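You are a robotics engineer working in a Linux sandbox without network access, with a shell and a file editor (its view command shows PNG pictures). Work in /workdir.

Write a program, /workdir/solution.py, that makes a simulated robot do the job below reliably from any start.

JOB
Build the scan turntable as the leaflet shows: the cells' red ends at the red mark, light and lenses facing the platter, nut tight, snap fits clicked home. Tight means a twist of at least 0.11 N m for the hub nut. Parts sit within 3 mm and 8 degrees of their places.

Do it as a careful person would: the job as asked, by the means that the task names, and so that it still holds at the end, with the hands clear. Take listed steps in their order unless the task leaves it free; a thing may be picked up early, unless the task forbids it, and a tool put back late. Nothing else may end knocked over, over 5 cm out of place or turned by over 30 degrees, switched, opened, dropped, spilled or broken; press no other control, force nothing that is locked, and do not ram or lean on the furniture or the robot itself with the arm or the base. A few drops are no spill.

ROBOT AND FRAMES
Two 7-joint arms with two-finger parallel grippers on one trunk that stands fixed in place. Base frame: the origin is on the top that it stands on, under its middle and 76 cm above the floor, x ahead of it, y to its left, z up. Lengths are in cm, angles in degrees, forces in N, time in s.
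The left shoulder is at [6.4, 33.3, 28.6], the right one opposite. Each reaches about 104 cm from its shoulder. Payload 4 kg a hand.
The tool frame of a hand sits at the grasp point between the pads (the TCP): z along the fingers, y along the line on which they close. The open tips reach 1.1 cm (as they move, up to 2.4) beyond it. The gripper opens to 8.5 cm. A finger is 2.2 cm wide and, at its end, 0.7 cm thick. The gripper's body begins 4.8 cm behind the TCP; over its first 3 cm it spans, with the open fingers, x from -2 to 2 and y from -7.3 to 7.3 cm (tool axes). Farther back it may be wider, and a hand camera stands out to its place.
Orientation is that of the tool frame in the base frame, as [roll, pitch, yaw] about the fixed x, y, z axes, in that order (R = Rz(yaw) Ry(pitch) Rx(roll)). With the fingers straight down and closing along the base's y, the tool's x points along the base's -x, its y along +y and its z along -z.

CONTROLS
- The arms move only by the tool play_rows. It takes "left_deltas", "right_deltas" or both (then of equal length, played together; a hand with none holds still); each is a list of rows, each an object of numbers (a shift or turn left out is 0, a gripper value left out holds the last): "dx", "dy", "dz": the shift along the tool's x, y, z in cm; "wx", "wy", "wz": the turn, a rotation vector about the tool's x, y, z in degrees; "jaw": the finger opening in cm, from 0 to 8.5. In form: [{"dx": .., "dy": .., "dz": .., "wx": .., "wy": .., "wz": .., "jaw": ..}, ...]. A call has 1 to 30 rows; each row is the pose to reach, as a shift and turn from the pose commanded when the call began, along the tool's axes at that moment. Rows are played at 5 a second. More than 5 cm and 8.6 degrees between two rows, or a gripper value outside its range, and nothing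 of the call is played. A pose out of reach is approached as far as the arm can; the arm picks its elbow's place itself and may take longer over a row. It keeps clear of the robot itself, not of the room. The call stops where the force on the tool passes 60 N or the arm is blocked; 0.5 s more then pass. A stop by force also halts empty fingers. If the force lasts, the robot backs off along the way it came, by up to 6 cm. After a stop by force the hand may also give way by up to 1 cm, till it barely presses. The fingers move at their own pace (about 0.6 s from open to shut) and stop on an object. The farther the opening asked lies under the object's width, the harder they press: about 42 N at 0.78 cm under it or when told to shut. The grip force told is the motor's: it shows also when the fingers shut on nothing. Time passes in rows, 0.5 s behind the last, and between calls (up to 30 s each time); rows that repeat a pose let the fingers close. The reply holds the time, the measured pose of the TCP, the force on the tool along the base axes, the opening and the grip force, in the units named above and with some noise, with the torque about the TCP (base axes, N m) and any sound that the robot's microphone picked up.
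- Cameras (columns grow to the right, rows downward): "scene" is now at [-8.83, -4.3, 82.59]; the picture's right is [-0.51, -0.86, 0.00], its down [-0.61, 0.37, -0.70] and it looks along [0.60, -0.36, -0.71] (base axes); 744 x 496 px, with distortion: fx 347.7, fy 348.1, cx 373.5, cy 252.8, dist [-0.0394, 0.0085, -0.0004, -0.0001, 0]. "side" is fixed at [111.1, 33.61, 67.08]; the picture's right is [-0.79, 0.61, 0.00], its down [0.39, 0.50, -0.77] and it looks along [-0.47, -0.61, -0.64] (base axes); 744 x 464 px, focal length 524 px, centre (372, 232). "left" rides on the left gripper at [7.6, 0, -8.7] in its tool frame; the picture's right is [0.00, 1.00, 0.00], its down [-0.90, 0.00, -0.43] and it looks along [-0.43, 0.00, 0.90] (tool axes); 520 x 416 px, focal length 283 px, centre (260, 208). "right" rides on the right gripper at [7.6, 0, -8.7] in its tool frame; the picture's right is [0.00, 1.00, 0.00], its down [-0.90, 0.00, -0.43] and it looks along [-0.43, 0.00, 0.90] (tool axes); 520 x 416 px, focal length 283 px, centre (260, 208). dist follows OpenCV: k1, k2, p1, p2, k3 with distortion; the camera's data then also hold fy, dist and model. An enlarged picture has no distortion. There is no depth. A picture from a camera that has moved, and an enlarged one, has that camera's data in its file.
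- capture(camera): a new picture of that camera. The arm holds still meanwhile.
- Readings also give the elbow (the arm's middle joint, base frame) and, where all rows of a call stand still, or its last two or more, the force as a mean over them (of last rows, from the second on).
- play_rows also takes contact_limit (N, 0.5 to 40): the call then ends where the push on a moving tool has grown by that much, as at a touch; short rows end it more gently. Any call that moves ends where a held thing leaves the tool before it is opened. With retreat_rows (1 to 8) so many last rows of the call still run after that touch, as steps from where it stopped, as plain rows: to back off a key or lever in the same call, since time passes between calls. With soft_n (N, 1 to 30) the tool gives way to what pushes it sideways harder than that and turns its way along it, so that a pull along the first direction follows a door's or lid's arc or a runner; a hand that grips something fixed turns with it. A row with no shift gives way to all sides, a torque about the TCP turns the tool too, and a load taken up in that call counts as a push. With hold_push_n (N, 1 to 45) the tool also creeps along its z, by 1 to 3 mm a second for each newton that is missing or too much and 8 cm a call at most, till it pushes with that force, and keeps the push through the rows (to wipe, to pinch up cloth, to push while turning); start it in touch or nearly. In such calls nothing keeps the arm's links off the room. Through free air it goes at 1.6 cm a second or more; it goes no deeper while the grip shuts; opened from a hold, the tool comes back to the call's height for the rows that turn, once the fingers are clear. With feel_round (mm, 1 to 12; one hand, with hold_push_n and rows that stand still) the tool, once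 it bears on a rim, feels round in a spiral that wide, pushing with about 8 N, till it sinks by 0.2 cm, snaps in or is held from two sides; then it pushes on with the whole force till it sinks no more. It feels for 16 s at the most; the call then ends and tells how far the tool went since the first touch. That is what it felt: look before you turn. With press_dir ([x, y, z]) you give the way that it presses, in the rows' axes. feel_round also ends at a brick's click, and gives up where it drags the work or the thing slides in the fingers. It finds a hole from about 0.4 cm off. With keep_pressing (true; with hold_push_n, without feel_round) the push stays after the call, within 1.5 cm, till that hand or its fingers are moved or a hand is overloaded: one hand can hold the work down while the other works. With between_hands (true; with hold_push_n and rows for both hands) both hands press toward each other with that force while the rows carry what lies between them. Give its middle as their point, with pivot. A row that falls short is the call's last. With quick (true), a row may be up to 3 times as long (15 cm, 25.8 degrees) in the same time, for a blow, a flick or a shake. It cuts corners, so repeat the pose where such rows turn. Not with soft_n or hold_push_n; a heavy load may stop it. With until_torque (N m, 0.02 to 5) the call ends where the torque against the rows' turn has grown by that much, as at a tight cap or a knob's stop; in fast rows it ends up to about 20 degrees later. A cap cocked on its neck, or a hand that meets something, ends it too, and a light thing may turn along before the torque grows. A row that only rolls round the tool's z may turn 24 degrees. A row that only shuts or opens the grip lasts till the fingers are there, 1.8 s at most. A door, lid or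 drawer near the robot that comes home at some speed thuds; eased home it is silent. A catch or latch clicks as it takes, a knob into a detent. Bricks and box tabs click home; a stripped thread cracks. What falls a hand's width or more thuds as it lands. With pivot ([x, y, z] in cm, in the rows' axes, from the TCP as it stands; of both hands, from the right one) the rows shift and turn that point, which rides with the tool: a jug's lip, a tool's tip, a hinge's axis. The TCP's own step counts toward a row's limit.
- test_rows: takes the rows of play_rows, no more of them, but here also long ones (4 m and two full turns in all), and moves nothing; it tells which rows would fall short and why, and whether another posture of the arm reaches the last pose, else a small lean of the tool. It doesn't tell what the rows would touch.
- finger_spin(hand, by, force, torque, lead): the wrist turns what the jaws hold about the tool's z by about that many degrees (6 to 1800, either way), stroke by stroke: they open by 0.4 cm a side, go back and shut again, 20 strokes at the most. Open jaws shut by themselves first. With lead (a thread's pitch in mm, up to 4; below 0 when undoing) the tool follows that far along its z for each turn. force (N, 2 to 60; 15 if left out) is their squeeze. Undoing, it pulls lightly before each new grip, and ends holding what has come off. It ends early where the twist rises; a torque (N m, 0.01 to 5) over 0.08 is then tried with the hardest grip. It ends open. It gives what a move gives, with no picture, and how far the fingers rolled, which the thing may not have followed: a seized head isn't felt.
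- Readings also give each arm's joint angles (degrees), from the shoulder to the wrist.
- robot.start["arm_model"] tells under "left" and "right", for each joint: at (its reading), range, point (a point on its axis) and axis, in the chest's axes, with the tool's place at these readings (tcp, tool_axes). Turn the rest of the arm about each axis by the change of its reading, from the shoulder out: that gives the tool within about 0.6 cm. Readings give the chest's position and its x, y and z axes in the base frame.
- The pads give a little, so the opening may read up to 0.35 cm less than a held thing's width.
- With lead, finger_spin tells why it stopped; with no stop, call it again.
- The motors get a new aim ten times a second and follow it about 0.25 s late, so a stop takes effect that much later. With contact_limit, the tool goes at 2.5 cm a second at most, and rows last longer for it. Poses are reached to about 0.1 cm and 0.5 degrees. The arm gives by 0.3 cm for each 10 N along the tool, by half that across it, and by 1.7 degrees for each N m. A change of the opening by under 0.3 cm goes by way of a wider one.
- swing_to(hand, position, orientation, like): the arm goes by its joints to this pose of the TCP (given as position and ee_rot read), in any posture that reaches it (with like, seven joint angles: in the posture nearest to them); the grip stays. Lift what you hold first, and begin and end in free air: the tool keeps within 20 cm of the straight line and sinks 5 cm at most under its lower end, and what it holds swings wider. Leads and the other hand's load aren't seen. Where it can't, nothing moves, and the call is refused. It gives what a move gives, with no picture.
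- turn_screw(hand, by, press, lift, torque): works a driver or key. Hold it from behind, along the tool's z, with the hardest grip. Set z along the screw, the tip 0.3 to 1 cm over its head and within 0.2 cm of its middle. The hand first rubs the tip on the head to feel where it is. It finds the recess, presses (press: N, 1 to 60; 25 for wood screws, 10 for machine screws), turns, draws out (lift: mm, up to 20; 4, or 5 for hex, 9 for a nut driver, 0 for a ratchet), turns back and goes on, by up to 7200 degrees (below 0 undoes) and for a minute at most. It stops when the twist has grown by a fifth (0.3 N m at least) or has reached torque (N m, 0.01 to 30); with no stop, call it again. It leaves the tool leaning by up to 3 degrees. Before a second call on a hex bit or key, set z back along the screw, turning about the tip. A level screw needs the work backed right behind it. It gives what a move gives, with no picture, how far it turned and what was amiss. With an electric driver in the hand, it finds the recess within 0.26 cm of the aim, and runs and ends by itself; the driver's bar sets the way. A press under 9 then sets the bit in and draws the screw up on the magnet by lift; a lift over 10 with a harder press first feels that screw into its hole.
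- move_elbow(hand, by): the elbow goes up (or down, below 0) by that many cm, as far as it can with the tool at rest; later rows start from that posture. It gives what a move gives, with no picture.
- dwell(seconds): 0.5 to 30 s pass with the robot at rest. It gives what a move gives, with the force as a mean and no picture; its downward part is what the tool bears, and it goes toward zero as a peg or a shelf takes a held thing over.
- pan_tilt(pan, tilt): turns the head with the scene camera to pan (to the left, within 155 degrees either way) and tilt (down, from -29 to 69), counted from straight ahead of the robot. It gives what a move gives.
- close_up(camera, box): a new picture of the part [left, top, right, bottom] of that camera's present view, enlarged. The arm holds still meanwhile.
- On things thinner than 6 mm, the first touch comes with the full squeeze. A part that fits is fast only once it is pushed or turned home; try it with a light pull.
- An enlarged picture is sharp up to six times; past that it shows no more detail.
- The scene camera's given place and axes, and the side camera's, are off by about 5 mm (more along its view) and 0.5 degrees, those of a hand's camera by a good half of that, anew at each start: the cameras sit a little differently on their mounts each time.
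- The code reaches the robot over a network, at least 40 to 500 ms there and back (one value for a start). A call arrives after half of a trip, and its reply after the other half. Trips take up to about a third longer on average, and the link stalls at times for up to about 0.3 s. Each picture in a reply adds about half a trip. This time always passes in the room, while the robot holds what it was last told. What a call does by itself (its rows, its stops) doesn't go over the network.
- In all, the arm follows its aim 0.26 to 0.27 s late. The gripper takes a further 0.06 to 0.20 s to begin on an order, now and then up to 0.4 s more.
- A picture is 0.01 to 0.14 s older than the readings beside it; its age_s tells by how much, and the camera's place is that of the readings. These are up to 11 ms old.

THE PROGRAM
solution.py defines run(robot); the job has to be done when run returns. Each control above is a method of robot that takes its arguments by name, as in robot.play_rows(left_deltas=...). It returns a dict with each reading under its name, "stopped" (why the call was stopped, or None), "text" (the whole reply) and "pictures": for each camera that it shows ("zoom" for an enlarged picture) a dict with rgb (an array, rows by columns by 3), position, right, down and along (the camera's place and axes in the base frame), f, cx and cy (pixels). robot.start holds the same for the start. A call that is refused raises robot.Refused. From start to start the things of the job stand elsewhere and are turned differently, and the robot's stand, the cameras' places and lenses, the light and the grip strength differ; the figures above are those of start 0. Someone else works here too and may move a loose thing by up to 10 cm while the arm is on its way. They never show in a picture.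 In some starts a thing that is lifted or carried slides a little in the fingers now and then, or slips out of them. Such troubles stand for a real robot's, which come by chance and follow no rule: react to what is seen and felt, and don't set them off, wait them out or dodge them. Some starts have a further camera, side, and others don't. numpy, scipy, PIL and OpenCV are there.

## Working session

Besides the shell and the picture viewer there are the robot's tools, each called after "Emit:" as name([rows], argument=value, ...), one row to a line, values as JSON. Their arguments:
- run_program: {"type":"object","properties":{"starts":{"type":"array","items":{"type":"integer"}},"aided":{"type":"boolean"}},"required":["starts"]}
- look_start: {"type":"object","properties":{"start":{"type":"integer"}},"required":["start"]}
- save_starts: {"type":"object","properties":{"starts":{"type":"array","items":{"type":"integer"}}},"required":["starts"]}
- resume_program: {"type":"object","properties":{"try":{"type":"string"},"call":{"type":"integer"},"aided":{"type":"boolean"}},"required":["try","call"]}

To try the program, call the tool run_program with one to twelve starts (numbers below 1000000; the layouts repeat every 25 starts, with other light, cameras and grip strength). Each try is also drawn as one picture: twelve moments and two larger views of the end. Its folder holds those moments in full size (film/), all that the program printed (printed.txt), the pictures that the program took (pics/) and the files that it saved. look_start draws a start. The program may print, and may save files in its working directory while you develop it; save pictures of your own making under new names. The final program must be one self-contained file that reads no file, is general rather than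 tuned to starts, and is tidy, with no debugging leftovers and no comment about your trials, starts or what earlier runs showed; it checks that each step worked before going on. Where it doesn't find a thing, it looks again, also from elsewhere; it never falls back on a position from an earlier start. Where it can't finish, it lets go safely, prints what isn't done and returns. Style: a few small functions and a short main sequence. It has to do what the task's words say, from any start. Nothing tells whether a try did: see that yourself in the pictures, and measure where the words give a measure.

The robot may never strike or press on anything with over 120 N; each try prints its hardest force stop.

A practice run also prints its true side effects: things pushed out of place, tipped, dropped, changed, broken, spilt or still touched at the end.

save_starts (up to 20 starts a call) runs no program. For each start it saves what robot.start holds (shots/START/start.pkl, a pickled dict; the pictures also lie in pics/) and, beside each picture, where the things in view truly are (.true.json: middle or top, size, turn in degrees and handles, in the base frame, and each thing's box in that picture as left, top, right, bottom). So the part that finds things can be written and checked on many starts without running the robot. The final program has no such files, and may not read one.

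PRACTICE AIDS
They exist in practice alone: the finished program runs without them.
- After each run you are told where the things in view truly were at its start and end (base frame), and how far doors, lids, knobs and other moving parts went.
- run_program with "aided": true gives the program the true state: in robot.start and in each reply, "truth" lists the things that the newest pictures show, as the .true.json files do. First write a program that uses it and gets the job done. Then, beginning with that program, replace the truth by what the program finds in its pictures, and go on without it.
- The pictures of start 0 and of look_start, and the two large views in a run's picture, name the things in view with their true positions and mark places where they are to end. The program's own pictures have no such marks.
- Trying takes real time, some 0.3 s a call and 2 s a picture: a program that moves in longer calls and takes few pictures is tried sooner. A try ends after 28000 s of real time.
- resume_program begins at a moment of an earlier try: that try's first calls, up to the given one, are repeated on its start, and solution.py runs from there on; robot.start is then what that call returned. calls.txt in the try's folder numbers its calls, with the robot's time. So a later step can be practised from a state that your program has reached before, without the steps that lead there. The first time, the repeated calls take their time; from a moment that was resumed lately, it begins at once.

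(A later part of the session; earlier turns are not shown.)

```bash
cd /workdir; cat src/c_vision.py
```

```text
# ---------------------------------------------------------------- seeing

MOUNT = pose((7.6, 0, -8.7), (0, -25.5, 0)) @ spin(90)
BINS = 8

# For each colour: its hue (log red/green, log blue/green), the spread of both, and the span of
# its brightness beside that of the picture's light places.
COLOURS = {'red': ((0.95, -0.27), (0.25, 0.25), (0, 9)),
           'green': ((-0.78, -0.45), (0.32, 0.22), (0, 9)),
           'blue': ((-0.22, 0.26), (0.14, 0.14), (0, 9)),
           'yellow': ((0.18, -1.0), (0.12, 0.45), (0, 9)),
           'wood': ((0.35, -0.68), (0.12, 0.24), (0, 9)),
           'dark wood': ((0.35, -0.5), (0.15, 0.45), (0, 0.36)),
           'mat': ((-0.03, -0.02), (0.13, 0.16), (0, 9)),
           'pale': ((0.02, -0.03), (0.1, 0.15), (0.6, 9)),
           'grey': ((0.02, 0), (0.1, 0.15), (0.2, 9)),
           'black': ((0.02, 0), (0.15, 0.2), (0, 0.62)),
           'metal': ((0.12, -0.2), (0.2, 0.4), (0, 9)),
           'hole': ((0, 0), (9, 9), (0, 9))}


def tip(opening):
    """How far the finger tips reach beyond the tool's centre."""
    return np.interp(opening, (0, 1.5, 2.5, 4, 6, 8.5), (2.39, 2.43, 2.4, 2.23, 1.88, 1.08))


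@functools.lru_cache(None)
def fingers(opening):
    """The fingers as they stand in the camera's way, in the tool's frame."""
    end, pad = tip(opening) + 0.1, opening / 2
    link = Solid(rectangle(3.9, (0.5, 6.2), -7), rectangle(3.9, (pad, pad + 2), end - 5), 'black')
    finger = [box(2.3, (pad - 0.08, pad + 0.8), (end - 4, end), 'black'),
              box(2.4, (pad - 0.08, pad + 1.5), (end - 5.5, end - 1.9), 'black'), link]
    return Kind('fingers', Model(finger + moved(finger, spin(180)), 3), 'black', 2)


def hue(rgb):
    light = np.log(np.asarray(rgb, np.float32) + 6)
    return light[..., ::2] - light[..., 1:2]


class Camera:
    """A hand camera: its place on the tool, and how it shows a neutral grey."""

    def __init__(self):
        self.mount, self.cast = MOUNT, np.zeros(2, np.float32)


class View:
    """A picture, with the pose of the tool that took it."""

    def __init__(self, picture, camera, tool, opening):
        self.rgb, self.focal = picture['rgb'], picture['f']
        self.centre = np.array([picture['cx'], picture['cy']]) - 0.5
        self.size = np.array(self.rgb.shape[1::-1])
        self.camera, self.tool = camera, tool
        self.fingers = Thing(fingers(round(opening, 1)), tool)
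        self.level = float(np.percentile(self.rgb[::8, ::8].mean(2), 85))

    @property
    def pose(self):
        return self.tool @ self.camera.mount

    @property
    def eye(self):
        return self.pose[:3, 3]

    def project(self, points):
        q = apply(inv(self.pose), points)
        return q[..., :2] / np.maximum(q[..., 2:], 0.1) * self.focal + self.centre

    def inside(self, pixels):
        return ((pixels > 2) & (pixels < self.size - 3)).all(-1)

    def scale(self, point):
        """Pixels to the cm at that point."""
        return self.focal / max(apply(inv(self.pose), point)[2], 1)

    def ground(self, pixels, height):
        """Where the rays through these pixels come down to that height."""
        rays = np.insert((pixels - self.centre) / self.focal, 2, 1, -1) @ self.pose[:3, :3].T
        return self.eye + rays * (height - self.eye[2]) / np.minimum(rays[..., 2:], -0.05)

    def shows(self, points, others=()):
        """Which points lie in the picture, behind neither the fingers nor other things."""
        shown = self.inside(self.project(points))
        for thing in (self.fingers, *others):
            model, rays = thing.kind.model, unit(points - self.eye)
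            near = shown & (norm(np.cross(thing.middle - self.eye, rays)) < model.radius)
            if near.any():
                back = inv(thing.pose)
                shown[near] = ~model.hides(apply(back, points[near]), apply(back, self.eye))
        return shown

    def covered(self, things, margin):
        """The mask of the pixels that these things or the fingers cover."""
        mask = np.zeros(self.rgb.shape[:2], np.uint8)
        for thing in (self.fingers, *things):
            model, rim = thing.kind.model, 1 + int(2 * margin * min(self.scale(thing.middle), 50))
            corners = apply(thing.pose, model.corners)
            ahead, pixels = (corners - self.eye) @ self.pose[:3, 2] > 0.1, self.project(corners)
            if self.inside(pixels).any() or ahead.all() and self.inside(pixels.mean(0)):
                for i in np.split(np.arange(len(corners)), model.first_corner[1:]):
                    outline = cv2.convexHull(np.int32(pixels[i].clip(-9000, 9000)))
                    cv2.fillConvexPoly(mask, outline, 1)
                    cv2.polylines(mask, [outline], True, 1, rim)
        return mask

    @functools.lru_cache(8)
    def outlines(self, thing):
        """The mask of the pixels on which the edges of a thing are to be expected."""
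        model, mask = thing.kind.model, np.zeros(self.rgb.shape[:2], np.uint8)
        i = model.edges_seen(apply(inv(thing.pose), self.eye), len(model.points))
        pieces = model.along * model.length[:, None]
        ends = model.points[i, None] + pieces[i, None] * [[-0.5], [0.5]]
        strokes = np.int32(np.round(self.project(apply(thing.pose, ends))).clip(-9000, 9000))
        thickness = 2 + int(0.1 * min(self.scale(thing.middle), 60))
        return cv2.polylines(mask, strokes, False, 1, thickness)

    def open_at(self, pixels, things, margin=0.3):
        """Which of these pixels lie in the picture, and not on the fingers or these things."""
        return self.inside(pixels) & (sample(self.covered(things, margin), pixels) == 0)

    def likeness(self, rgb, colour):
        """From 0 to 1, how well these pixel values fit that colour."""
        middle, spread, (low, high) = np.float32(COLOURS[colour])
        off = (hue(rgb) - self.camera.cast - middle) / spread
        light = np.asarray(rgb, np.float32).mean(-1) / self.level
        return (np.exp(-(off ** 2).sum(-1) / 4)
                * np.clip(1 + 5 * np.minimum(light - low, high - light), 0, 1))

    def suits(self, rgb, model):
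        """The likeness to each of a model's colours; any glossy face may mirror the table."""
        mirrored = 0.7 * self.likeness(rgb, 'dark wood')
        return np.maximum([self.likeness(rgb, colour) for colour in model.palette], mirrored)


def sample(image, pixels):
    flat = pixels.reshape(-1, pixels.shape[-2], 2).astype(np.float32)
    found = cv2.remap(image, flat, None, cv2.INTER_LINEAR, borderMode=cv2.BORDER_REPLICATE)
    return found.reshape(pixels.shape[:-1] + image.shape[2:])


def contours(rgb):
    """For each pixel, how surely an edge runs there, and twice the angle across it."""
    light = np.log(np.asarray(rgb, np.float32) + 25)
    x, y = (cv2.Sobel(light, -1, *order, scale=0.125) for order in ((1, 0), (0, 1)))
    cos, sin = (x * x - y * y).mean(2), (2 * x * y).mean(2)
    strength = np.hypot(cos, sin)
    return strength / (strength + 0.03 ** 2), np.arctan2(sin, cos)


class Patch:
    """A square of a view round a point, at a set scale, as maps to match a model against."""

    def __init__(self, view, model, point, half, scale, others):
        self.view, self.model, self.zoom = view, model, scale / view.scale(point)
        self.corner = view.project(point) - half * scale / self.zoom
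        steps = np.arange(int(2 * half * scale)) / self.zoom
        pixels = np.dstack(np.meshgrid(steps, steps)) + self.corner
        rgb = sample(cv2.GaussianBlur(view.rgb, (0, 0), max(0.6, 0.6 / self.zoom)), pixels)
        blind = ~view.open_at(pixels, others, 0)
        sure, across = contours(rgb)
        facing = [sure * np.maximum(np.cos(across - 2 * np.pi * k / BINS), 0) ** 2
                  for k in range(BINS)]
        edges = [cv2.GaussianBlur(cv2.dilate(f, np.ones((3, 3))), (0, 0), 0.8) for f in facing]
        self.edges = np.where(blind, 0.25, edges - 0.3 * cv2.blur(sure, (7, 7)))
        self.colours = np.where(blind, 0.6, view.suits(rgb, model))

    def place(self, points):
        return (self.view.project(points) - self.corner) * self.zoom

    def scores(self, T, reach):
        """How well the model fits, from the pose T shifted by up to so many pixels each way."""
        model, eye = self.model, apply(inv(T), self.view.eye)
        edge, face = model.edges_seen(eye, 80), model.surface_seen(eye, 30)
        at = self.place(apply(T, model.points[edge]))
        along = self.place(apply(T, model.points[edge] + 0.05 * model.along[edge])) - at
        bins = np.round(np.arctan2(along[:, 0], -along[:, 1]) / np.pi * BINS).astype(int) % BINS
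        colour = slid(self.colours, model.colours[face], self.place(apply(T, model.surface[face])),
                      np.ones(len(face)), reach)
        return (0.2 + 0.8 * colour) * slid(self.edges, bins, at, model.length[edge] * norm(along),
                                           reach)


def slid(maps, layers, places, weights, reach):
    """The weighted mean of the maps at these places, for each shift of them all within reach."""
    windows = sliding_window_view(maps, (2 * reach + 1,) * 2, axis=(1, 2))
    u, v = np.clip(np.round(places).astype(int) - reach, 0, windows.shape[1] - 1).T
    return np.tensordot(np.float32(weights / max(weights.sum(), 1e-9)), windows[layers, v, u], 1)


@functools.lru_cache(None)
def turns_of(kind, ways=1, lean=0):
    """Orientations that cover a kind's first ways of lying, leaning by up to so many degrees."""
    step, rests = 18 if lean else 12, kind.rests[:ways]
    leans = [np.eye(4)] + [spin(a) @ pitch(tilt) @ spin(-a) for tilt in range(18, lean + 1, 18)
                           for a in np.arange(0, 360, 20 / np.sin(np.radians(min(tilt, 170))))]
    turns = np.array([tilt @ spin(a) @ rest for tilt in leans for rest in rests
                      for a in range(0, 360, step)])
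    marks = np.c_[turns[:, :3, 2], turns[:, :3, 0] * (kind.folds < ROUND)]
    twin, keep = marks * [1, 1, 1, *[1 - 2 * (kind.folds == 2)] * 3], np.ones(len(turns), bool)
    for i in range(len(turns)):
        if keep[i]:
            alike = np.minimum(norm(marks[i + 1:] - marks[i]), norm(twin[i + 1:] - marks[i]))
            keep[i + 1:] &= alike > np.radians(0.8 * step)
    return turns[keep]


def search(views, kind, turns, point, reach, heights, others=(), count=1):
    """The best few poses within reach of a point, with the lowest corner at one of the heights."""
    model = kind.model
    scale, level = min(28 / model.radius, 12), np.mean(heights)
    half = 1.3 * (model.radius + 1.4 * reach + np.ptp(heights) / 2) + 3 / scale
    steps = np.arange(-int(reach * scale), int(reach * scale) + 1) / scale
    shifts = np.stack(np.meshgrid(steps, steps, heights - level), -1).reshape(-1, 3)
    patches = [Patch(view, model, point, half, scale, others) for view in views]
    moves = [np.round(p.place(point + shifts) - p.place(point)).astype(int) for p in patches]
    reaches = [min(abs(move).max(), int(half * scale) - 2) for move in moves]
    cells = [np.clip(move + far, 0, 2 * far) @ [1, 2 * far + 1]
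             for move, far in zip(moves, reaches)]
    found = []
    for turn in turns:
        low = apply(turn, model.points)[:, 2].min() - apply(turn, model.middle)[2]
        T = placed(turn, [*point[:2], level - low]) @ shift(*-model.middle)
        total = sum(patch.scores(T, far).ravel()[cell]
                    for patch, far, cell in zip(patches, reaches, cells)) / len(views)
        found.append(Thing(kind, pose(shifts[total.argmax()]) @ T, total.max()))
    distinct = []
    for thing in sorted(found, key=lambda thing: -thing.score):
        if len(distinct) < count and all(misfit(thing, other.pose)[1] > 25 for other in distinct):
            distinct.append(thing)
    return distinct


def likenesses(kind, T):
    """All the poses in which a part looks as it does in T; a round one has its y level first."""
    if kind.folds == ROUND:
        T = T @ spin(np.degrees(np.arctan2(T[2, 1], T[2, 0])))
    return np.array([T @ spin(360 * k / kind.folds) for k in range(kind.folds)])


def upset(kind, T):
    """By how many degrees a part in the pose T is tipped from the way it sits in the build."""
    return abs(angle(T[:3, 2], UP) - angle(kind.rests[0][:3, 2], UP))


def mistakes(thing):
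    """The orientations that a thing's own may easily have been taken for."""
    turns = (0,) if thing.kind.folds == ROUND else (0, 90, 180, 270)
    return [thing.pose @ pitch(flip) @ spin(turn) for flip in (0, 180) for turn in turns]


def misfit(thing, T):
    """How far, in cm and degrees, a thing is from the pose T, its symmetry allowed for."""
    kind, step = thing.kind, inv(T) @ thing.pose
    if kind.folds == ROUND:
        turn = angle(step[:3, 2], UP)
        turn = min(turn, 180 - turn) if kind is ROLLER else turn
    else:
        turn = min(norm(rotvec(step @ spin(180 * k))) for k in range(kind.folds))
    return norm(thing.middle - apply(T, kind.model.middle)), turn


def match(view, thing, reach, others):
    """For the edge points in view: where they are, the direction across the edge, how far
    that way the picture shows an edge, how clearly, and the length that each stands for."""
    model, T = thing.kind.model, thing.pose
    i = model.edges_seen(apply(inv(T), view.eye), 600)
    i = i[view.shows(apply(T, model.points[i]), others)]
    points = apply(T, model.points[i])
    if not len(i):
        return points, points, *np.zeros((3, 0))
    at, scale = view.project(points), view.scale(points.mean(0))
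    along = view.project(apply(T, model.points[i] + 0.02 * model.along[i])) - at
    length, along = model.length[i] * np.minimum(norm(along) / (0.02 * scale), 1), unit(along)
    across = np.c_[-along[:, 1], along[:, 0]]
    grain = max(1, view.focal / 700)
    wide = max(1.5 * grain, reach * scale)
    steps = np.arange(-int(3 * wide / grain) - 3, int(3 * wide / grain) + 4) * grain / 2
    smooth = cv2.GaussianBlur(view.rgb.astype(np.float32), (0, 0), 0.8 * grain)
    profile = np.log(25 + sum(sample(smooth, (at + k * grain * along)[:, None]
                                     + steps[:, None] * across[:, None]) for k in (-2, 0, 2)) / 3)
    slope = norm(np.gradient(profile, axis=1)) * 2 / np.sqrt(3)
    inner = slope[:, 1:-1]
    peaks = (inner >= slope[:, :-2]) & (inner > slope[:, 2:])
    j = np.argmax(peaks * np.sqrt(inner) * np.exp(-(steps[1:-1] / wide) ** 2 / 2), 1) + 1
    a, b, c = (slope[np.arange(len(j)), j + k] for k in (-1, 0, 1))
    off = steps[j] + np.clip((a - c) / np.minimum(a - 2 * b + c, -1e-9), -1, 1) * grain / 4
    normals = np.c_[across, -(across * (at - view.centre)).sum(1) / view.focal]
    depth = apply(inv(view.pose), points)[:, 2]
    return (points, normals @ view.pose[:3, :3].T, off * depth / view.focal,
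            b * b / (b * b + 0.02 ** 2), length)


FREE = (1, 1, 1, 20, 20, 20)
LEVEL = (1, 1, 1, 0.01, 0.01, 5)
FLAT = (1, 1, 0.001, 0.01, 0.01, 3)
CLOSE_FIT = (0.4, 0.3, 0.2, 0.15, 0.1, 0.07, 0.05, 0.05)
WIDE_FIT = (0.8, 0.6, *CLOSE_FIT)


def fit(views, thing, reaches, others=(), leeway=FREE, pivot=None, camera=None):
    """The thing, moved until its edges lie on those of the pictures. The leeway is how far it
    may plausibly shift, and turn about its middle or a pivot. A given camera is set right too."""
    frame, moved_by = pose(thing.middle if pivot is None else pivot), np.zeros(12)
    leeway = np.r_[leeway, [0.3] * 3 + [0.5] * 3 if camera else [1e-4] * 6]
    first, mount = inv(frame) @ thing.pose, camera and camera.mount
    thing = Thing(thing.kind, thing.pose)
    for reach in reaches:
        normal, right = np.diag(leeway ** -2.0), -moved_by / leeway ** 2
        for view in views:
            points, across, off, clear, length = match(view, thing, reach, others)
            rows = [np.c_[across @ F[:3, :3], np.radians(np.cross(points - F[:3, 3], across))
                          @ F[:3, :3]] for F in (frame, view.pose)]
            rows = np.c_[rows[0], -rows[1]]
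            weights = clear * length / (1 + (2 * off / reach) ** 2) / 0.03 ** 2
            normal, right = normal + rows.T * weights @ rows, right + rows.T * weights @ off
        moved_by += np.linalg.solve(normal, right)
        thing.pose = frame @ pose(moved_by[:3], moved_by[3:6]) @ first
        if camera:
            camera.mount = mount @ pose(moved_by[6:9], moved_by[9:])
    thing.score = np.mean([agreement(view, thing, others) for view in views])
    return thing


def levelled(thing):
    """The thing, tipped the least way that lets it stand or lie level."""
    axes = likenesses(thing.kind, thing.pose)[0, :3, :3].T
    upmost = max([*axes, *-axes], key=lambda axis: axis[2])
    return Thing(thing.kind, thing.turned(swing(upmost, UP)))


def fit_resting(views, guess, reaches, others):
    """The best fit from a guess; a level one unless the pictures clearly speak against it."""
    free = fit(views, guess, reaches, others)
    level = fit(views, levelled(free), CLOSE_FIT[2:], others, LEVEL)
    best = level if level.score > free.score - 0.045 else free
    if best.kind is BUSH and upset(BUSH, best.pose) > 90:
        best.pose = best.pose @ shift(z=1) @ pitch(180)
    return best


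def agreement(view, thing, others=()):
    """From 0 to 1, how well a picture bears out the thing's colours, and its edges of the
    direction that fits worst; a few stray lines that run one way thus count for little."""
    model, near = thing.kind.model, max(0.06, 1.2 / view.scale(thing.middle))
    _, across, off, clear, length = match(view, thing, near, others)
    face = model.surface_seen(apply(inv(thing.pose), view.eye), 100)
    face = face[view.shows(apply(thing.pose, model.surface[face]), others)]
    if length.sum() < 1 or not len(face):
        return 0
    rgb = sample(view.rgb, view.project(apply(thing.pose, model.surface[face])))
    colour = np.choose(model.colours[face], view.suits(rgb, model)).mean()
    ways = [apply(view.pose @ spin(a), (1, 0, 0)) - view.eye for a in range(0, 180, 15)]
    weights = length * (0.02 + (ways @ across.T) ** 2)
    edges = weights @ (clear * np.exp(-(off / near) ** 2 / 2)) / weights.sum(1)
    return edges.min() * np.sqrt(colour)


def novelty(views, thing, base):
    """The share of a thing's edges that do not lie where the base shows edges of its own."""
    model, fresh = thing.kind.model, [[True]]
    for view in views:
        i = model.edges_seen(apply(inv(thing.pose), view.eye), 200)
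        points = apply(thing.pose, model.points[i])
        fresh.append((sample(view.outlines(base), view.project(points)) == 0)[view.shows(points)])
    return np.concatenate(fresh).mean()


def colour_cast(views, base):
    """The hue in which the views show the plate of the base, which is a neutral grey."""
    plate = apply(base.pose, [(x, y, 0) for x in range(-9, 11) for y in (-6, 6)])
    return np.median(np.vstack([hue(sample(view.rgb, view.project(plate)))[view.shows(plate)]
                                for view in views]), axis=0)


def spots(view, kind, height, others):
    """Points at that height where the picture has outlines and the kind's colour, best first."""
    size = kind.model.breadth * view.scale(view.ground(view.size / 2, 0))
    rgb = cv2.GaussianBlur(view.rgb, (0, 0), 1)[::2, ::2]
    free = 1 - view.covered(others, 0.3)[::2, ::2]
    sure, across = contours(rgb)
    layers = sure, sure * np.cos(across), sure * np.sin(across), view.likeness(rgb, kind.colour)
    total, cos, sin, colour = (ndimage.gaussian_filter(ndimage.uniform_filter(
        layer * free, int(0.6 * size)), size / 12) for layer in layers)
    hope = np.sqrt(np.maximum(total - np.hypot(cos, sin), 0)) * colour * free
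    v, u = np.nonzero((hope == ndimage.maximum_filter(hope, int(size / 3) + 3)) & (hope > 0.025))
    return view.ground(2.0 * np.c_[u, v][np.argsort(-hope[v, u])], height)
```

```bash
cd /workdir; cat src/d_bench.py
```

```text
# ---------------------------------------------------------------- the bench

GRID = 0.125
BENCH_CORNER, BENCH_CELLS = np.array([-72.0, -40.0]), (720, 1152)


def grown(grid, cm):
    size = 2 * int(round(cm / GRID)) + 1
    shape = cv2.MORPH_ELLIPSE if cm < 1.5 else cv2.MORPH_RECT
    return cv2.dilate(grid, cv2.getStructuringElement(shape, (size, size)))


def opened(mask, cm):
    return grown(1 - grown(np.uint8(~mask), cm / 2), cm / 2) > 0


def depth_in(mask):
    """For each cell of the mask, the distance to its border."""
    return cv2.distanceTransform(np.uint8(mask), cv2.DIST_L2, 3) * GRID


def stretch(wood, seen, column):
    """The columns round a given one in which most of what was seen is not wood."""
    runs = ndimage.label(wood.sum(0) < 0.5 * seen.sum(0))[0]
    return runs == runs[column]


class Bench:
    """Maps of the bench round the base: where the mat lies, and where unknown things stand."""

    def __init__(self, base, views, pillars):
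        self.frame, self.pillars = placed(base.pose, base.pose[:3, 3] * [1, 1, 0]), pillars
        seen, wood = np.zeros((2, *BENCH_CELLS), bool)
        for view in views:
            window, pixels, rgb = self.plan_view(view)
            shown = view.open_at(pixels, [])
            seen[window] |= shown
            wood[window] |= shown & (view.likeness(rgb, 'wood') > 0.6)
        outline = cv2.convexHull(cv2.findNonZero(np.uint8(opened(wood, 0.7))))
        self.table = cv2.fillConvexPoly(np.zeros(BENCH_CELLS, np.uint8), outline, 1)
        seen, (row, column) = seen & (self.table > 0), self.cells(base.middle)
        rows = self.cells(base.cloud)[0]
        for _ in range(2):
            columns = stretch(wood[rows], seen[rows], column)
            rows = stretch(wood[:, columns].T, seen[:, columns].T, row)
        self.mat = np.outer(rows, columns)
        self.clutter, self.seen = np.zeros((2, *BENCH_CELLS), bool)
        self.note(views, [base])

    def cells(self, points):
        """The rows and columns of the maps that lie under these points."""
        at = np.round((apply(inv(self.frame), points)[..., :2] - BENCH_CORNER) / GRID).astype(int)
        return at[..., 1].clip(0, BENCH_CELLS[0] - 1), at[..., 0].clip(0, BENCH_CELLS[1] - 1)

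    def places(self, rows, columns):
        x, y = BENCH_CORNER
        return apply(self.frame, np.stack([x + GRID * columns, y + GRID * rows,
                                           MAT_TOP + 0 * rows], -1))

    def floor(self, point):
        return MAT_TOP * self.mat[self.cells(point)]

    def plan_view(self, view):
        """The window of the maps that a view takes in, the pixels of its cells, their colours."""
        corners = view.ground(view.size * [[0, 0], [0, 1], [1, 0], [1, 1]], MAT_TOP)
        window = tuple(slice(i.min(), i.max() + 1) for i in self.cells(corners))
        pixels = view.project(self.places(*np.mgrid[window]))
        blur = max(0.8, 0.06 * view.scale(corners.mean(0)))
        return window, pixels, sample(cv2.GaussianBlur(view.rgb, (0, 0), blur), pixels)

    def note(self, views, things):
        """Maps anew what these views show: clutter stands where none of them shows bare ground."""
        framed, seen, bare = np.zeros((3, *BENCH_CELLS), bool)
        on_mat, on_table = depth_in(~self.mat) < 0.8, depth_in(self.mat) < 0.8
        for view in views:
            window, pixels, rgb = self.plan_view(view)
            shown = view.open_at(pixels, things + self.pillars)
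            framed[window] |= view.inside(pixels)
            seen[window] |= shown
            bare[window] |= shown & (on_mat[window] & (view.likeness(rgb, 'mat') > 0.5)
                                     | on_table[window] & (view.likeness(rgb, 'wood') > 0.5))
        odd = seen & ~bare & (depth_in(self.table) > 1.5)
        odd = np.where(on_table, opened(odd, 1.2), opened(odd, 0.25))
        taken = functools.reduce(self.stamp, things, np.zeros(BENCH_CELLS, np.float32))
        self.clutter[seen], self.seen = odd[seen], self.seen | seen
        self.clutter[(grown(taken, 0.25) > 0) | (grown(taken, 2) > 0) & framed & ~seen] = False

    def stamp(self, heights, thing):
        """Raises a height map by the solids of a thing."""
        for solid in thing.kind.model.solids:
            corners = apply(thing.pose, np.vstack([solid.lower, solid.upper]))
            rows, columns = self.cells(corners)
            window = heights[rows.min():rows.max() + 1, columns.min():columns.max() + 1]
            outline = cv2.convexHull(np.int32(np.c_[columns - columns.min(), rows - rows.min()]))
            np.maximum(window, cv2.fillConvexPoly(np.zeros_like(window), outline,
                                                  corners[:, 2].max()), out=window)
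        return heights

    def bulky(self):
        """The mask of the clutter that is too large to be a part, and of what it may hide."""
        labels = ndimage.label(self.clutter)[0]
        large = self.clutter & (np.bincount(labels.ravel())[labels] * GRID ** 2 > 200)
        return large | ~self.seen & (grown(np.uint8(large), 8) > 0)

    def trust(self):
        """For each cell, how far a match there is to be believed: the leaflet is full of lines."""
        return 1 - 0.3 * opened(ndimage.binary_closing(self.bulky(), np.ones((9, 9))), 6)

    def clutter_heights(self):
        """Unknown things are taken to be about as high as they are wide. Bulky ones, such as
        the leaflet's stand, are taken to rise steeply away from the mat."""
        high = grown(1 + 2 * depth_in(self.clutter), 4) * self.clutter
        bulky, away = self.bulky(), depth_in(~self.mat)
        if bulky.any():
            high = np.maximum(high, bulky * (1 + 1.7 * (away - away[bulky & self.seen].min())))
        return np.float32(MAT_TOP * self.mat + np.minimum(high, 28))

    def terrain(self, things, least=0):
        heights = functools.reduce(self.stamp, (*things, *self.pillars), self.clutter_heights())
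        return Terrain(self, heights, least)


class Terrain:
    """The height of everything on the bench, with a narrow and a wide margin round it."""

    def __init__(self, bench, heights, least):
        self.bench, self.narrow = bench, grown(heights, 0.125)
        self.wide = np.maximum(grown(heights, 1.25), least)

    def above(self, points, wide=True):
        """By how much the lowest of these points clears what is under it."""
        heights = self.wide if wide else self.narrow
        return (points[..., 2] - heights[self.bench.cells(points)]).min(-1)

    def height(self, point):
        return self.wide[self.bench.cells(point)]

    def free_places(self, room):
        """Places on the mat or the table with so much bare room round them."""
        bench = self.bench
        bare = bench.seen & (self.narrow < MAT_TOP + 0.1)
        free = np.maximum(depth_in(bare & bench.mat), depth_in(bare & ~bench.mat & bench.table) - 1)
        places = bench.places(*(16 * i for i in np.nonzero(free[::16, ::16] > room)))
        return np.c_[places[:, :2], bench.floor(places)]


def shares(views, thing, others):
    """How much of the thing each view shows."""
    return np.array([view.shows(thing.cloud[::9], others).mean() for view in views])


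def sunk(thing, bench, others):
    """Whether a thing reaches into the bench, or deep into one of the others."""
    points = thing.cloud[::5]
    return (points[:, 2].min() < bench.floor(points).min() - 0.4
            or any(other.kind.model.holds(apply(inv(other.pose), points), margin).mean() > share
                   for other in others for margin, share in ((0.1, 0.5), (-0.3, 0.12))))


def screened(thing, others, direction):
    """Whether much of a thing has one of the others before it, in that direction."""
    points, eye = thing.cloud[::9], thing.middle + 100 * direction
    return any(other.kind.model.hides(*(apply(inv(other.pose), p) for p in (points, eye))).mean()
               > 0.35 for other in others)


def merit(thing):
    """A thing's score, less a little if it would have had to topple over."""
    return thing.score * (1 - 0.15 * (upset(thing.kind, thing.pose) > 60))


def recognise(views, bench, guess, others, top):
    """The pose that a part near the guess, and not higher than top, has in close views of it.
    The first of the others is the base, whose edges must not be taken for the part's."""
    def credible(thing):
        return not sunk(thing, bench, others) and novelty(views, thing, others[0]) > 0.56

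    def fitted(guess, reaches):
        thing = fit_resting(views, guess, reaches, others)
        shown = min(1, shares(views, thing, others).mean() / 0.68)
        return replace(thing, score=thing.score * shown * trust[bench.cells(thing.middle)])

    kind, trust = guess.kind, bench.trust()
    best = fitted(guess, CLOSE_FIT)
    distance, turn = misfit(best, guess.pose)
    best.score *= distance < 1 and turn < 12 and best.cloud[:, 2].min() > -0.5 or credible(best)
    heights = np.arange(bench.floor(guess.cloud).min(), min(top, 15) + 0.6, 0.3)
    for enough, *ways in ((1, 1, 0), (0.62, len(kind.rests), 36), (0.53, 1, 180)):
        if best.score < enough:
            guesses = search(views, kind, [*mistakes(best), *turns_of(kind, *ways)], guess.middle,
                             2, heights, count=4)
            fits = itertools.starmap(fitted, itertools.product(guesses, (CLOSE_FIT, WIDE_FIT)))
            best = max([best, *filter(credible, fits)], key=merit)
    gap = best.cloud[:, 2].min() - bench.floor(best.middle)
    return Thing(kind, shift(z=-gap * (abs(gap) < 0.21)) @ best.pose, best.score)


def apart(views, thing, others):
    """Whether a thing stands clear of the others, and is not just a second reading of one."""
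    return (not screened(thing, others, -UP)
            and (shares(views, thing, others) >= 0.6 * shares(views, thing, []) - 0.1).all())


def best_first(things):
    return sorted(things, key=lambda thing: -thing.score)


def sightings(views, bench, kind, known, thorough, lift=0):
    """Poses in which a part of this kind may be at rest, so far above the bench."""
    lean = 36 if kind.model.radius < 2 else 0 if kind is MAST else 18
    turns = turns_of(kind, len(kind.rests), lean) if thorough else turns_of(kind)
    trust, most = grown(bench.table, 0.5) * bench.trust(), 12 if lift else 6
    found, things = [], []
    for view in views:
        points = spots(view, kind, MAT_TOP + lift + kind.model.middle[2], known)
        points = points[trust[bench.cells(points)] > 0]
        ranks = np.arange(len(points)) - 20 * trust[bench.cells(points)]
        for point in points[np.argsort(ranks)[:most]]:
            found += search([view], kind, turns, point, 1.2 + 0.5 * kind.model.radius,
                            [bench.floor(point) + lift], known, count=2)
    found.sort(key=lambda thing: -thing.score * trust[bench.cells(thing.middle)])
    for thing in found[:5 * most]:
        shown = shares(views, thing, known)
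        if shown.sum() > 0.7:
            thing = fit(list(itertools.compress(views, shown > 0.5 * shown.max())), thing,
                        WIDE_FIT[0 if kind is MAST else 2:7], known, (1, 1, 0.3, 4, 4, 10))
            things.append(replace(thing, score=merit(thing) * trust[bench.cells(thing.middle)]))
    return things


def foremost(things, count):
    """So many of the best things, each in a place of its own."""
    things = best_first(thing for thing in things if thing.score > 0.25)
    return [thing for i, thing in enumerate(things)
            if all(norm(thing.middle - better.middle) > 2 for better in things[:i])][:count]


def whereabouts(views, bench, kind, others):
    """The likeliest few poses of a part, on the bench or on the base: the first of the others."""
    base = others[0]
    on_base = [replace(thing, score=thing.score * novelty([view], thing, base))
               for view in itertools.compress(views, shares(views, base, []) > 0.2)
               for thing in sightings([view], bench, kind, others[1:], True, lift=2.5)
               if screened(thing, [base], -UP)]
    on_bench = sightings(views, bench, kind, others, True)
    return best_first(foremost(on_bench, 3) + foremost(on_base, 2))


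def spot_base(views, kind):
    """The base, as one of the views shows it, or None."""
    guesses = [fit([view], guess, (1, 0.7, 0.5, 0.3, 0.2, 0.2), leeway=FLAT)
               for view in views for point in spots(view, BASE, 2, [])[:8]
               for guess in search([view], kind, turns_of(BASE), point, 8, [MAT_TOP])]
    return max((guess for guess in guesses if guess.score > 0.42), key=merit, default=None)


def identify(views, bench, parts, base):
    """Finds these parts on the bench, the large and plain ones first."""
    found, doubtful = [], []

    def adopt(candidates, least):
        for thing in best_first(candidates):
            part = next((p for p in parts if p.kind is thing.kind and p not in found), None)
            if part and thing.score > least and apart(views, thing, found):
                part.pose, part.score = thing.pose, thing.score
                found.append(part)

    for thorough in (False, True):
        wanted = dict.fromkeys(part.kind for part in parts if part not in found)
        for kind in sorted(wanted, key=lambda kind: -kind.model.breadth):
            candidates = sightings(views, bench, kind, [base, *found], thorough)
            adopt(candidates, 0.6)
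            doubtful += candidates
    adopt(doubtful, 0.3)
```

```bash
cd /workdir; cat src/e_arm.py src/f_plan.py
```

```text
# ---------------------------------------------------------------- the arm

UPPER_ARM, FOREARM, HAND = 42.1, 31.4, 31.0
NEAREST, FARTHEST = 26.5, 72.3
WIDE_OPEN = 8.5


class Arm:
    """One arm. Rows count from the pose last commanded, which is kept track of as the aim."""

    def __init__(self, robot, side):
        self.robot, self.side, self.sign = robot, side, 1 if side == 'right' else -1
        self.shoulder = np.add(robot.start['chest position'], (6, -33 * self.sign, 0))
        self.camera = Camera()
        self.clicks = 0         # the snap fits heard to take, less those heard to let go
        self.read(robot.start)
        self.aim = self.pose

    def read(self, reply):
        turn = Rotation.from_euler('xyz', reply[self.side + '_ee_rot'], degrees=True)
        self.pose = pose(reply[self.side + '_position'], turn.as_rotvec(degrees=True))
        self.opening = reply[self.side + '_gripper_width']
        self.angles = np.array(reply[self.side + '_joint angles'])
        self.force = np.array(reply.get(self.side + '_mean force', reply[self.side + '_force']))

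    def call(self, control, **arguments):
        try:
            reply = getattr(self.robot, control)(**arguments)
        except self.robot.Refused as refusal:
            raise Setback(f'{control} was refused: {refusal}') from None
        heard = ' '.join(re.findall('heard.*', reply['text']))
        self.clicks += heard.count('snap') - heard.count('pop')
        if self.side + '_position' in reply:
            self.read(reply)
        return reply

    def act(self, control, **arguments):
        """A control that moves this hand in its own way."""
        reply = self.call(control, hand=self.side, **arguments)
        self.aim = self.pose
        return reply

    # -- postures, with the elbow up

    def joints(self, T):
        """For one pose or many: the wrist's distance from the shoulder, and the joint angles."""
        x, y, height = np.moveaxis(T[..., :3, 3] - HAND * T[..., :3, 2] - self.shoulder, -1, 0)
        out, heading = np.hypot(x, y), np.arctan2(y, x)
        far = np.hypot(out, height)
        bend = np.arccos(np.clip((far ** 2 - UPPER_ARM ** 2 - FOREARM ** 2)
                                 / (2 * UPPER_ARM * FOREARM), -1, 1))
        lean = np.arctan2(out, height) - np.arctan2(FOREARM * np.sin(bend),
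                                                    UPPER_ARM + FOREARM * np.cos(bend))
        forearm = Rotation.from_euler('ZY', np.stack([heading, lean + bend], -1)).as_matrix()
        R = np.swapaxes(forearm, -1, -2) @ T[..., :3, :3]
        return far, np.degrees([self.sign * heading, lean, 0 * lean, bend,
                                -self.sign * np.arctan2(R[..., 1, 2], R[..., 0, 2]),
                                np.arccos(np.clip(R[..., 2, 2], -1, 1)),
                                -self.sign * np.arctan2(-R[..., 2, 1], R[..., 2, 0])])

    def strain(self, T):
        """How awkward these poses are for the arm; infinite for those out of its reach."""
        far, (_, lean, _, _, twist, flex, roll) = self.joints(T)
        easy = ((NEAREST < far) & (far < FARTHEST) & (lean > -25) & (10 < flex) & (flex < 112)
                & (abs(twist) < 95) & (abs(roll) < 160))
        return np.where(easy, 0.03 * abs(roll) + 0.3 * np.maximum(abs(roll) - 135, 0)
                        + 4 * np.maximum(abs(far - 49.5) - 21, 0), np.inf)

    def headroom(self, T, terrain):
        """By how much the upper arm and the forearm clear the terrain, even if the elbow sags.
        The room behind the shoulders is not known, so the arm keeps out of it."""
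        heading, lean = self.joints(T)[1][:2]
        upper_arm = UPPER_ARM * (spin(self.sign * heading) @ pitch(lean))[:3, 2]
        elbow = self.shoulder + upper_arm - 5 * UP
        if abs(heading) > (98 if terrain.bench.table[terrain.bench.cells(elbow)] else 80):
            return -np.inf
        axes = np.vstack([np.linspace(elbow, self.shoulder, 9)[:5],
                          np.linspace(elbow, apply(T, (0, 0, -HAND)), 8)])
        return terrain.above(np.vstack([axes + corner for corner in rectangle(8, 8, -4.5)]))

    def posture(self, T):
        """A pose as the wrist's reach, heading and height, and the tool's lean and roll."""
        x, y, height = T[:3, 3] - HAND * T[:3, 2] - self.shoulder
        heading = np.degrees(np.arctan2(y, x))
        tool = spin(-heading) @ T
        lean = swing(-UP, tool[:3, 2])
        upright = pose(turn=-lean) @ tool
        roll = np.degrees(np.arctan2(-upright[0, 1], upright[1, 1]))
        likely = 180 + self.sign * self.joints(T)[1][6]
        return np.array([np.hypot(x, y), heading, height, *lean[:2],
                         likely + (roll - likely + 180) % 360 - 180])

    def pose_of(self, posture, lift=0):
        out, heading, height, *lean, roll = posture
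        height += lift
        out = min(out, np.sqrt(max((FARTHEST + 0.4) ** 2 - height ** 2, 1)))
        return (pose(self.shoulder) @ spin(heading) @ pose((out, 0, height), (*lean, 0))
                @ spin(roll) @ DOWN @ shift(z=HAND))

    # -- moves

    def play(self, poses, jaw=None, **options):
        """Goes through these poses; returns why it stopped early, or None."""
        while poses:
            start, poses = self.aim, straight(self.aim, poses[0], 4.9) + poses[1:]
            batch, poses = poses[:30], poses[30:]
            steps = [inv(start) @ T for T in batch]
            rows = [dict(zip(('dx', 'dy', 'dz', 'wx', 'wy', 'wz'),
                             map(float, (*step[:3, 3], *rotvec(step)))),
                         **({} if jaw is None else {'jaw': float(jaw)})) for step in steps]
            stopped = self.call('play_rows', **{self.side + '_deltas': rows}, **options)['stopped']
            if 'hold_push_n' in options:
                self.aim = shift(z=self.pose[2, 3] - start[2, 3]) @ start
            elif stopped or norm((self.pose - batch[-1])[:3, 3]) > 0.6:
                way = [between(A, B, share / 10) for A, B in zip([start] + batch, batch)
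                       for share in range(11)]
                nearest = min(way, key=lambda T: norm((T - self.pose)[:3, 3]))
                self.aim = nearest if norm((nearest - self.pose)[:3, 3]) < 0.25 else self.pose
            else:
                trust = 0.6 if norm(steps[-1][:3, 3]) > 8 else 0.2
                self.aim = between(batch[-1], self.pose, trust * (norm(self.force) < 2.5))
            if stopped and 'left the tool' in stopped:
                raise Setback('it slipped out of the fingers')
            if stopped:
                return stopped
        return None

    def line(self, T, step=2.0, **options):
        return self.play(straight(self.aim, T, step), **options)

    def settle(self, T):
        """Goes to a pose near by, and corrects if the tool is not truly there."""
        self.line(T, 1)
        for _ in range(3):
            if norm((self.pose - T)[:2, 3]) > 0.11:
                self.play([T])

    def jaws(self, opening):
        self.play([self.aim] * 2, jaw=opening)

    def push(self, force, **options):
        """Presses straight down."""
        self.play([self.aim] * 5, hold_push_n=force, press_dir=list(-self.aim[2, :3]), **options)

    def swing_to(self, T):
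        turn = Rotation.from_matrix(T[:3, :3]).as_euler('xyz', True)
        self.act('swing_to', position=T[:3, 3].tolist(), orientation=turn.tolist(),
                 like=self.joints(T)[1].tolist())

    def lift(self, posture, points, room, terrain):
        """How far a posture has to be raised for the arm and these points of the tool to pass."""
        lift = max(0, room - terrain.above(apply(self.pose_of(posture), points)))
        while self.headroom(self.pose_of(posture, lift), terrain) < 0 and lift < 25:
            lift += 1
        return lift

    def travel(self, goal, terrain, load=None, jaw=None):
        """Goes round the shoulder to the goal, as low as the terrain lets the hand and its load."""
        points = hand(*[round(self.opening, 1)] * 2 if load else (0, WIDE_OPEN)).cloud
        room = 2.2 + 0.35 * load.kind.model.radius if load else 1.5
        if load:
            points = np.vstack([points, apply(inv(self.pose), load.cloud[::3])])
        start, end = self.posture(self.aim), self.posture(goal)
        way = end - start
        tilt = norm(way[3:5])
        length = norm(way[[0, 2]]) + np.radians(abs(way[1]) * (end[0] + 20) + tilt * HAND)
        count = int(max(length / (2.5 if load else 3.5), (abs(way[1] + way[5]) + tilt) / 7.5)) + 1
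        postures = np.linspace(start, end, count + 1)
        lifts = [self.lift(posture, points, room, terrain) for posture in postures]
        lifts = ndimage.maximum_filter(lifts, 3)
        lifts = np.minimum(np.maximum.accumulate(lifts), np.maximum.accumulate(lifts[::-1])[::-1])
        route = [self.pose_of(posture, lift) for posture, lift in zip(postures, lifts)]
        rise = straight(self.aim, route[0], 1.2 if load else 3) + route[:1]
        across = [T for a, b in zip(route, route[1:]) for T in straight(a, b, 4.8)]
        self.follow(rise + across + route[-1:] + straight(route[-1], goal, 2), jaw)

    def follow(self, route, jaw):
        """Goes along a route in stretches, and raises the elbow whenever it has swung aside."""
        length = 10 if tilts(np.array(route)).max() > 35 else 30
        for first in range(0, len(route), length):
            if self.play(route[first:first + length], jaw=jaw):
                raise Setback('the arm was stopped on its way')
            if abs(self.angles[2]) > 22:
                aim = self.aim
                self.act('move_elbow', by=25)
                self.line(aim)

    def picture(self, point=None, radius=0):
        """A view of what lies within the radius round a point, or of all that the camera sees."""
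        whole = View(self.robot.start['pictures'][self.side], self.camera, self.pose, self.opening)
        box = np.r_[0, 0, whole.size]
        if point is not None:
            half = np.round(np.clip(radius * whole.scale(point), 36, 200) / 4) * np.array([5, 4])
            middle = np.clip(np.round(whole.project(point)), half, whole.size - half)
            box = np.r_[middle - half, middle + half]
        reply = self.call('close_up', camera=self.side, box=[int(edge) for edge in box])
        return View(reply['pictures']['zoom'], self.camera, self.pose, self.opening)
# ---------------------------------------------------------------- choosing a grip

STEEPEST = 63
CLOSING = {'x': spin(90), 'y': np.eye(4), 'z': pose(turn=(90, 0, 0))}


class Hand:
    """The room that the hand takes while its fingers go from an opening to a width."""

    def __init__(self, width, opening):
        end, inner, outer = tip(width), width / 2 + 0.1, opening / 2
        finger = [box(2.2, (inner, outer + 0.7), (end - 0.6, end), 'black'),
                  box(2.2, (inner, outer + 1.28), (end - 3.3, end - 0.6), 'black')]
        link = Solid(rectangle(4.4, (inner, 7.6), -4.8),
                     rectangle(3, (inner, outer + 2.2), end - 3.3), 'black')
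        palm = box(4.4, 8, (-5, end - 4.4), 'black')
        camera = box((0, 10.5), 10, (-13, -6.8), 'black')
        wrist = cylinder(9.4, (-36, -7.5), 'black', corners=8)
        self.fingers = Model(finger + moved(finger, spin(180)), 0.3)
        self.links = Model([link, link.moved(spin(180)), palm], 0.5)
        self.body = Model([box(4, 14.6, (-8, -4.8), 'black'), camera, wrist], 1.3)
        self.cloud = np.vstack([self.fingers.cloud[::6], self.links.cloud[::4], self.body.cloud])

    def clears(self, arm, T, terrain):
        return (terrain.above(apply(T, self.fingers.cloud), wide=False) > 0.12
                and terrain.above(apply(T, self.links.cloud), wide=False) > 0.3
                and terrain.above(apply(T, self.body.cloud)) > 1 and arm.headroom(T, terrain) > 0)

    def spares(self, points):
        """Whether these points, in the tool's frame, all lie outside the hand."""
        return not any(model.holds(points).any() for model in (self.fingers, self.links, self.body))


hand = functools.lru_cache(None)(Hand)


@dataclass
class Grip:
    tool: np.ndarray            # in the frame of the part
    hold: Hold
    opening: float
    cost: float

    @property
    def taking(self):
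        return hand(self.hold.width, self.opening)

    @property
    def leaving(self):
        return hand(self.hold.width, self.opening - 0.9)


@functools.lru_cache(None)
def grips_of(kind):
    """The ways to take a part, from all round each of its holds; the surest first."""
    grips = []
    for hold, flip, lean, aside, shallow, tight in itertools.product(
            kind.holds, (0, 180)[:1 + kind.folds % 2], range(-180, 180, 10), (0, -0.5, 0.5),
            (0, 0.5, 1), (0, 1)):
        depth = np.interp(shallow, (0, 1), hold.depth[::-1])
        tool = (pose(hold.point) @ CLOSING[hold.axis] @ spin(flip) @ pitch(lean) @ DOWN
                @ shift(aside, 0, depth - tip(hold.width)))
        grips.append(Grip(tool, hold, hold.width + (0.7 if tight else 1.3),
                          12 * shallow + 18 * shallow ** 2 + 24 * abs(aside) + 14 * tight
                          + 3 * (hold is not kind.holds[0]) + 60 * (hold.axis == 'z')))
    return sorted(grips, key=lambda grip: grip.cost)


def standoff(part, grip):
    """How far the hand backs off from a grip for its tips to be clear of the part."""
    points = apply(inv(grip.tool), part.kind.model.cloud)
    return tip(grip.hold.width) - points[abs(points[:, 0]) < 2, 2].min() + 1.2


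def options(arm, poses, grips, steepest, missed=()):
    """For each grip and each pose of the part, what it costs to hold it so."""
    tools = (poses @ np.array([grip.tool for grip in grips])[:, None]).reshape(-1, 4, 4)
    costs = np.where(tilts(tools) < steepest, tilts(tools), np.inf)
    i = np.isfinite(costs)
    if i.any():
        costs[i] += (arm.strain(tools[i]) + arm.strain(shift(z=2) @ tools[i])) / 2
    for tool in missed:
        tips_apart = norm(((tools - tool) @ (0, 0, 2, 1))[:, :3])
        costs[(abs(tools[:, :3, 1] @ tool[:3, 1]) > 0.9) & (tips_apart < 0.9)] = np.inf
    return costs.reshape(len(grips), -1)


@dataclass
class Plan:
    grip: Grip
    start: np.ndarray
    goal: np.ndarray


def easiest(arm, terrain, shape, tools, costs):
    """The number of the cheapest pose in which a hand of that shape has room."""
    return next((k for k in np.argsort(costs)
                 if costs[k] < np.inf and shape.clears(arm, tools[k], terrain)), None)


def plan_move(arm, terrain, part, starts, goals, steepest=STEEPEST):
    """The easiest grip that takes a part from one of the starts to one of the goals."""
    kind, grips = part.kind, grips_of(part.kind)
    taking = options(arm, starts, grips, STEEPEST, part.missed)
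    leaving = 1.5 * options(arm, goals, grips, steepest)
    levers = ([grip.hold.point for grip in grips] - kind.model.middle) @ starts[0, :2, :3].T
    own = np.array([grip.cost for grip in grips]) + 4 * norm(levers)
    least, best, plan = own + taking.min(1) + leaving.min(1), np.inf, None
    for i in np.argsort(least):
        if least[i] >= best:
            break
        grip = grips[i]
        if not grip.taking.spares(apply(inv(grip.tool), kind.model.cloud[::2])):
            continue
        start = easiest(arm, terrain, grip.taking, starts @ grip.tool, taking[i])
        if start is not None:
            goal = easiest(arm, terrain, grip.leaving, goals @ grip.tool, leaving[i])
            if goal is not None and own[i] + taking[i, start] + leaving[i, goal] < best:
                best = own[i] + taking[i, start] + leaving[i, goal]
                plan = Plan(grip, starts[start], goals[goal])
    return plan


def resting_places(arm, terrain, part, rests):
    """Lots of poses in which a part can be laid down within easy reach, the roomiest first."""
    model = part.kind.model
    for rest, room in itertools.product(rests, (4, 2, 1)):
        lying = apply(rest, model.cloud - model.middle)
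        places = terrain.free_places(norm(lying[:, :2]).max() + room)
        away = norm((places - part.middle)[:, :2])
        effort = (away + 40 * (away < 3) + 15 * (places[:, 2] < 0.1)
                  + 8 * np.maximum(abs(norm((places - arm.shoulder)[:, :2]) - 48) - 14, 0))
        if len(places):
            yield np.array([pose(place - lying[:, 2].min() * UP) @ spin(turn) @ rest @ spin(flip)
                            @ shift(*-model.middle) for place in places[np.argsort(effort)[:12:4]]
                            for turn in range(0, 360, 15)
                            for flip in (0, 180)[:min(part.kind.folds, 2)]])


def stopovers(arm, terrain, part):
    """Lots of poses on the way to the seat: those in which the part lies more as it is needed,
    then those from which it can be righted next, and last any in which it lies as it does now."""
    kind = part.kind
    better = [kind.rests[0]] + [rest for rest in TUMBLED
                                if 45 < upset(kind, rest) < upset(kind, part.pose) - 45]
    same = [placed(likenesses(kind, levelled(part).pose)[0], (0, 0, 0))]
    righted, shifted = (list(resting_places(arm, terrain, part, rests)) for rests in (better, same))
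    yield from righted
    for starts in shifted:
        if onward := righted and plan_move(arm, terrain, part, starts, np.vstack(righted)):
            yield likenesses(kind, onward.start)
    yield from shifted


def plan_respite(arm, terrain, part):
    """A move to a free place on the way to the seat; if need be, with the fingers askew."""
    for skews in ((0,), (15, -15), (30, -30)):
        starts = np.vstack([likenesses(part.kind, part.turned((0, 0, skew))) for skew in skews])
        for goals in stopovers(arm, terrain, part):
            if plan := plan_move(arm, terrain, part, starts, goals):
                return plan
    return None


def plan_lay_down(arm, terrain, part, plan):
    """A free place for the part in the fingers; failing that, the place that it came from."""
    for goals in resting_places(arm, terrain, part, part.kind.rests[:1]):
        costs = options(arm, goals, [plan.grip], STEEPEST)[0]
        k = easiest(arm, terrain, plan.grip.leaving, goals @ plan.grip.tool, costs)
        if k is not None:
            return goals[k]
    return plan.start


def plan_touch(arm, terrain, points, width, opening, leans=(0,)):
    """A pose that puts the finger tips from above on the first of the points that has room."""
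    for point in points:
        tools = np.array([pose(point) @ spin(turn) @ pitch(lean) @ DOWN @ shift(z=-tip(width))
                          for turn in range(0, 360, 15) for lean in leans])
        costs = tilts(tools) + arm.strain(tools)
        k = easiest(arm, terrain, hand(width, opening), shift(z=0.3) @ tools, costs)
        if k is not None:
            return tools[k]
    return None


@functools.lru_cache(None)
def outlooks(turn_step):
    """Camera poses all round a point, looking at it."""
    return np.array([spin(heading) @ pitch(tilt) @ spin(turn - heading) @ DOWN
                     for tilt in range(0, 61, 10) for heading in range(0, 360, 20 if tilt else 360)
                     for turn in range(0, 360, turn_step)])


def plan_look(arm, terrain, point, distance, tilt, earlier=(), turn_step=30, roll=None):
    """A pose of the tool from which the camera sees a point, at about that tilt from above and
    from another side than the earlier views; with about that roll of the wrist, if one is given."""
    cameras = placed(terrain.bench.frame, point) @ outlooks(turn_step) @ shift(z=-distance)
    tools = cameras @ pose(turn=(-15, 0, 0)) @ inv(arm.camera.mount)
    rolls = arm.joints(tools)[1][6]
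    costs = (arm.strain(tools) + abs(tilts(cameras) - tilt) + 0.15 * tilts(tools)
             + (0.06 * abs(rolls - arm.angles[6]) if roll is None else 0.5 * abs(rolls - roll)))
    for view in earlier:
        costs += np.maximum(50 - angle(cameras[:, :3, 2], point - view.eye), 0)
    for i in np.argsort(costs):
        sight = point + np.linspace(4, distance, 30)[:, None] * -cameras[i, :3, 2]
        if (costs[i] < np.inf and terrain.above(apply(tools[i], hand(0, WIDE_OPEN).cloud)) > 2.5
                and terrain.above(sight, wide=False) > -0.5
                and arm.headroom(tools[i], terrain) > 0):
            return tools[i]
    raise Setback('there is no way to see the place')
```

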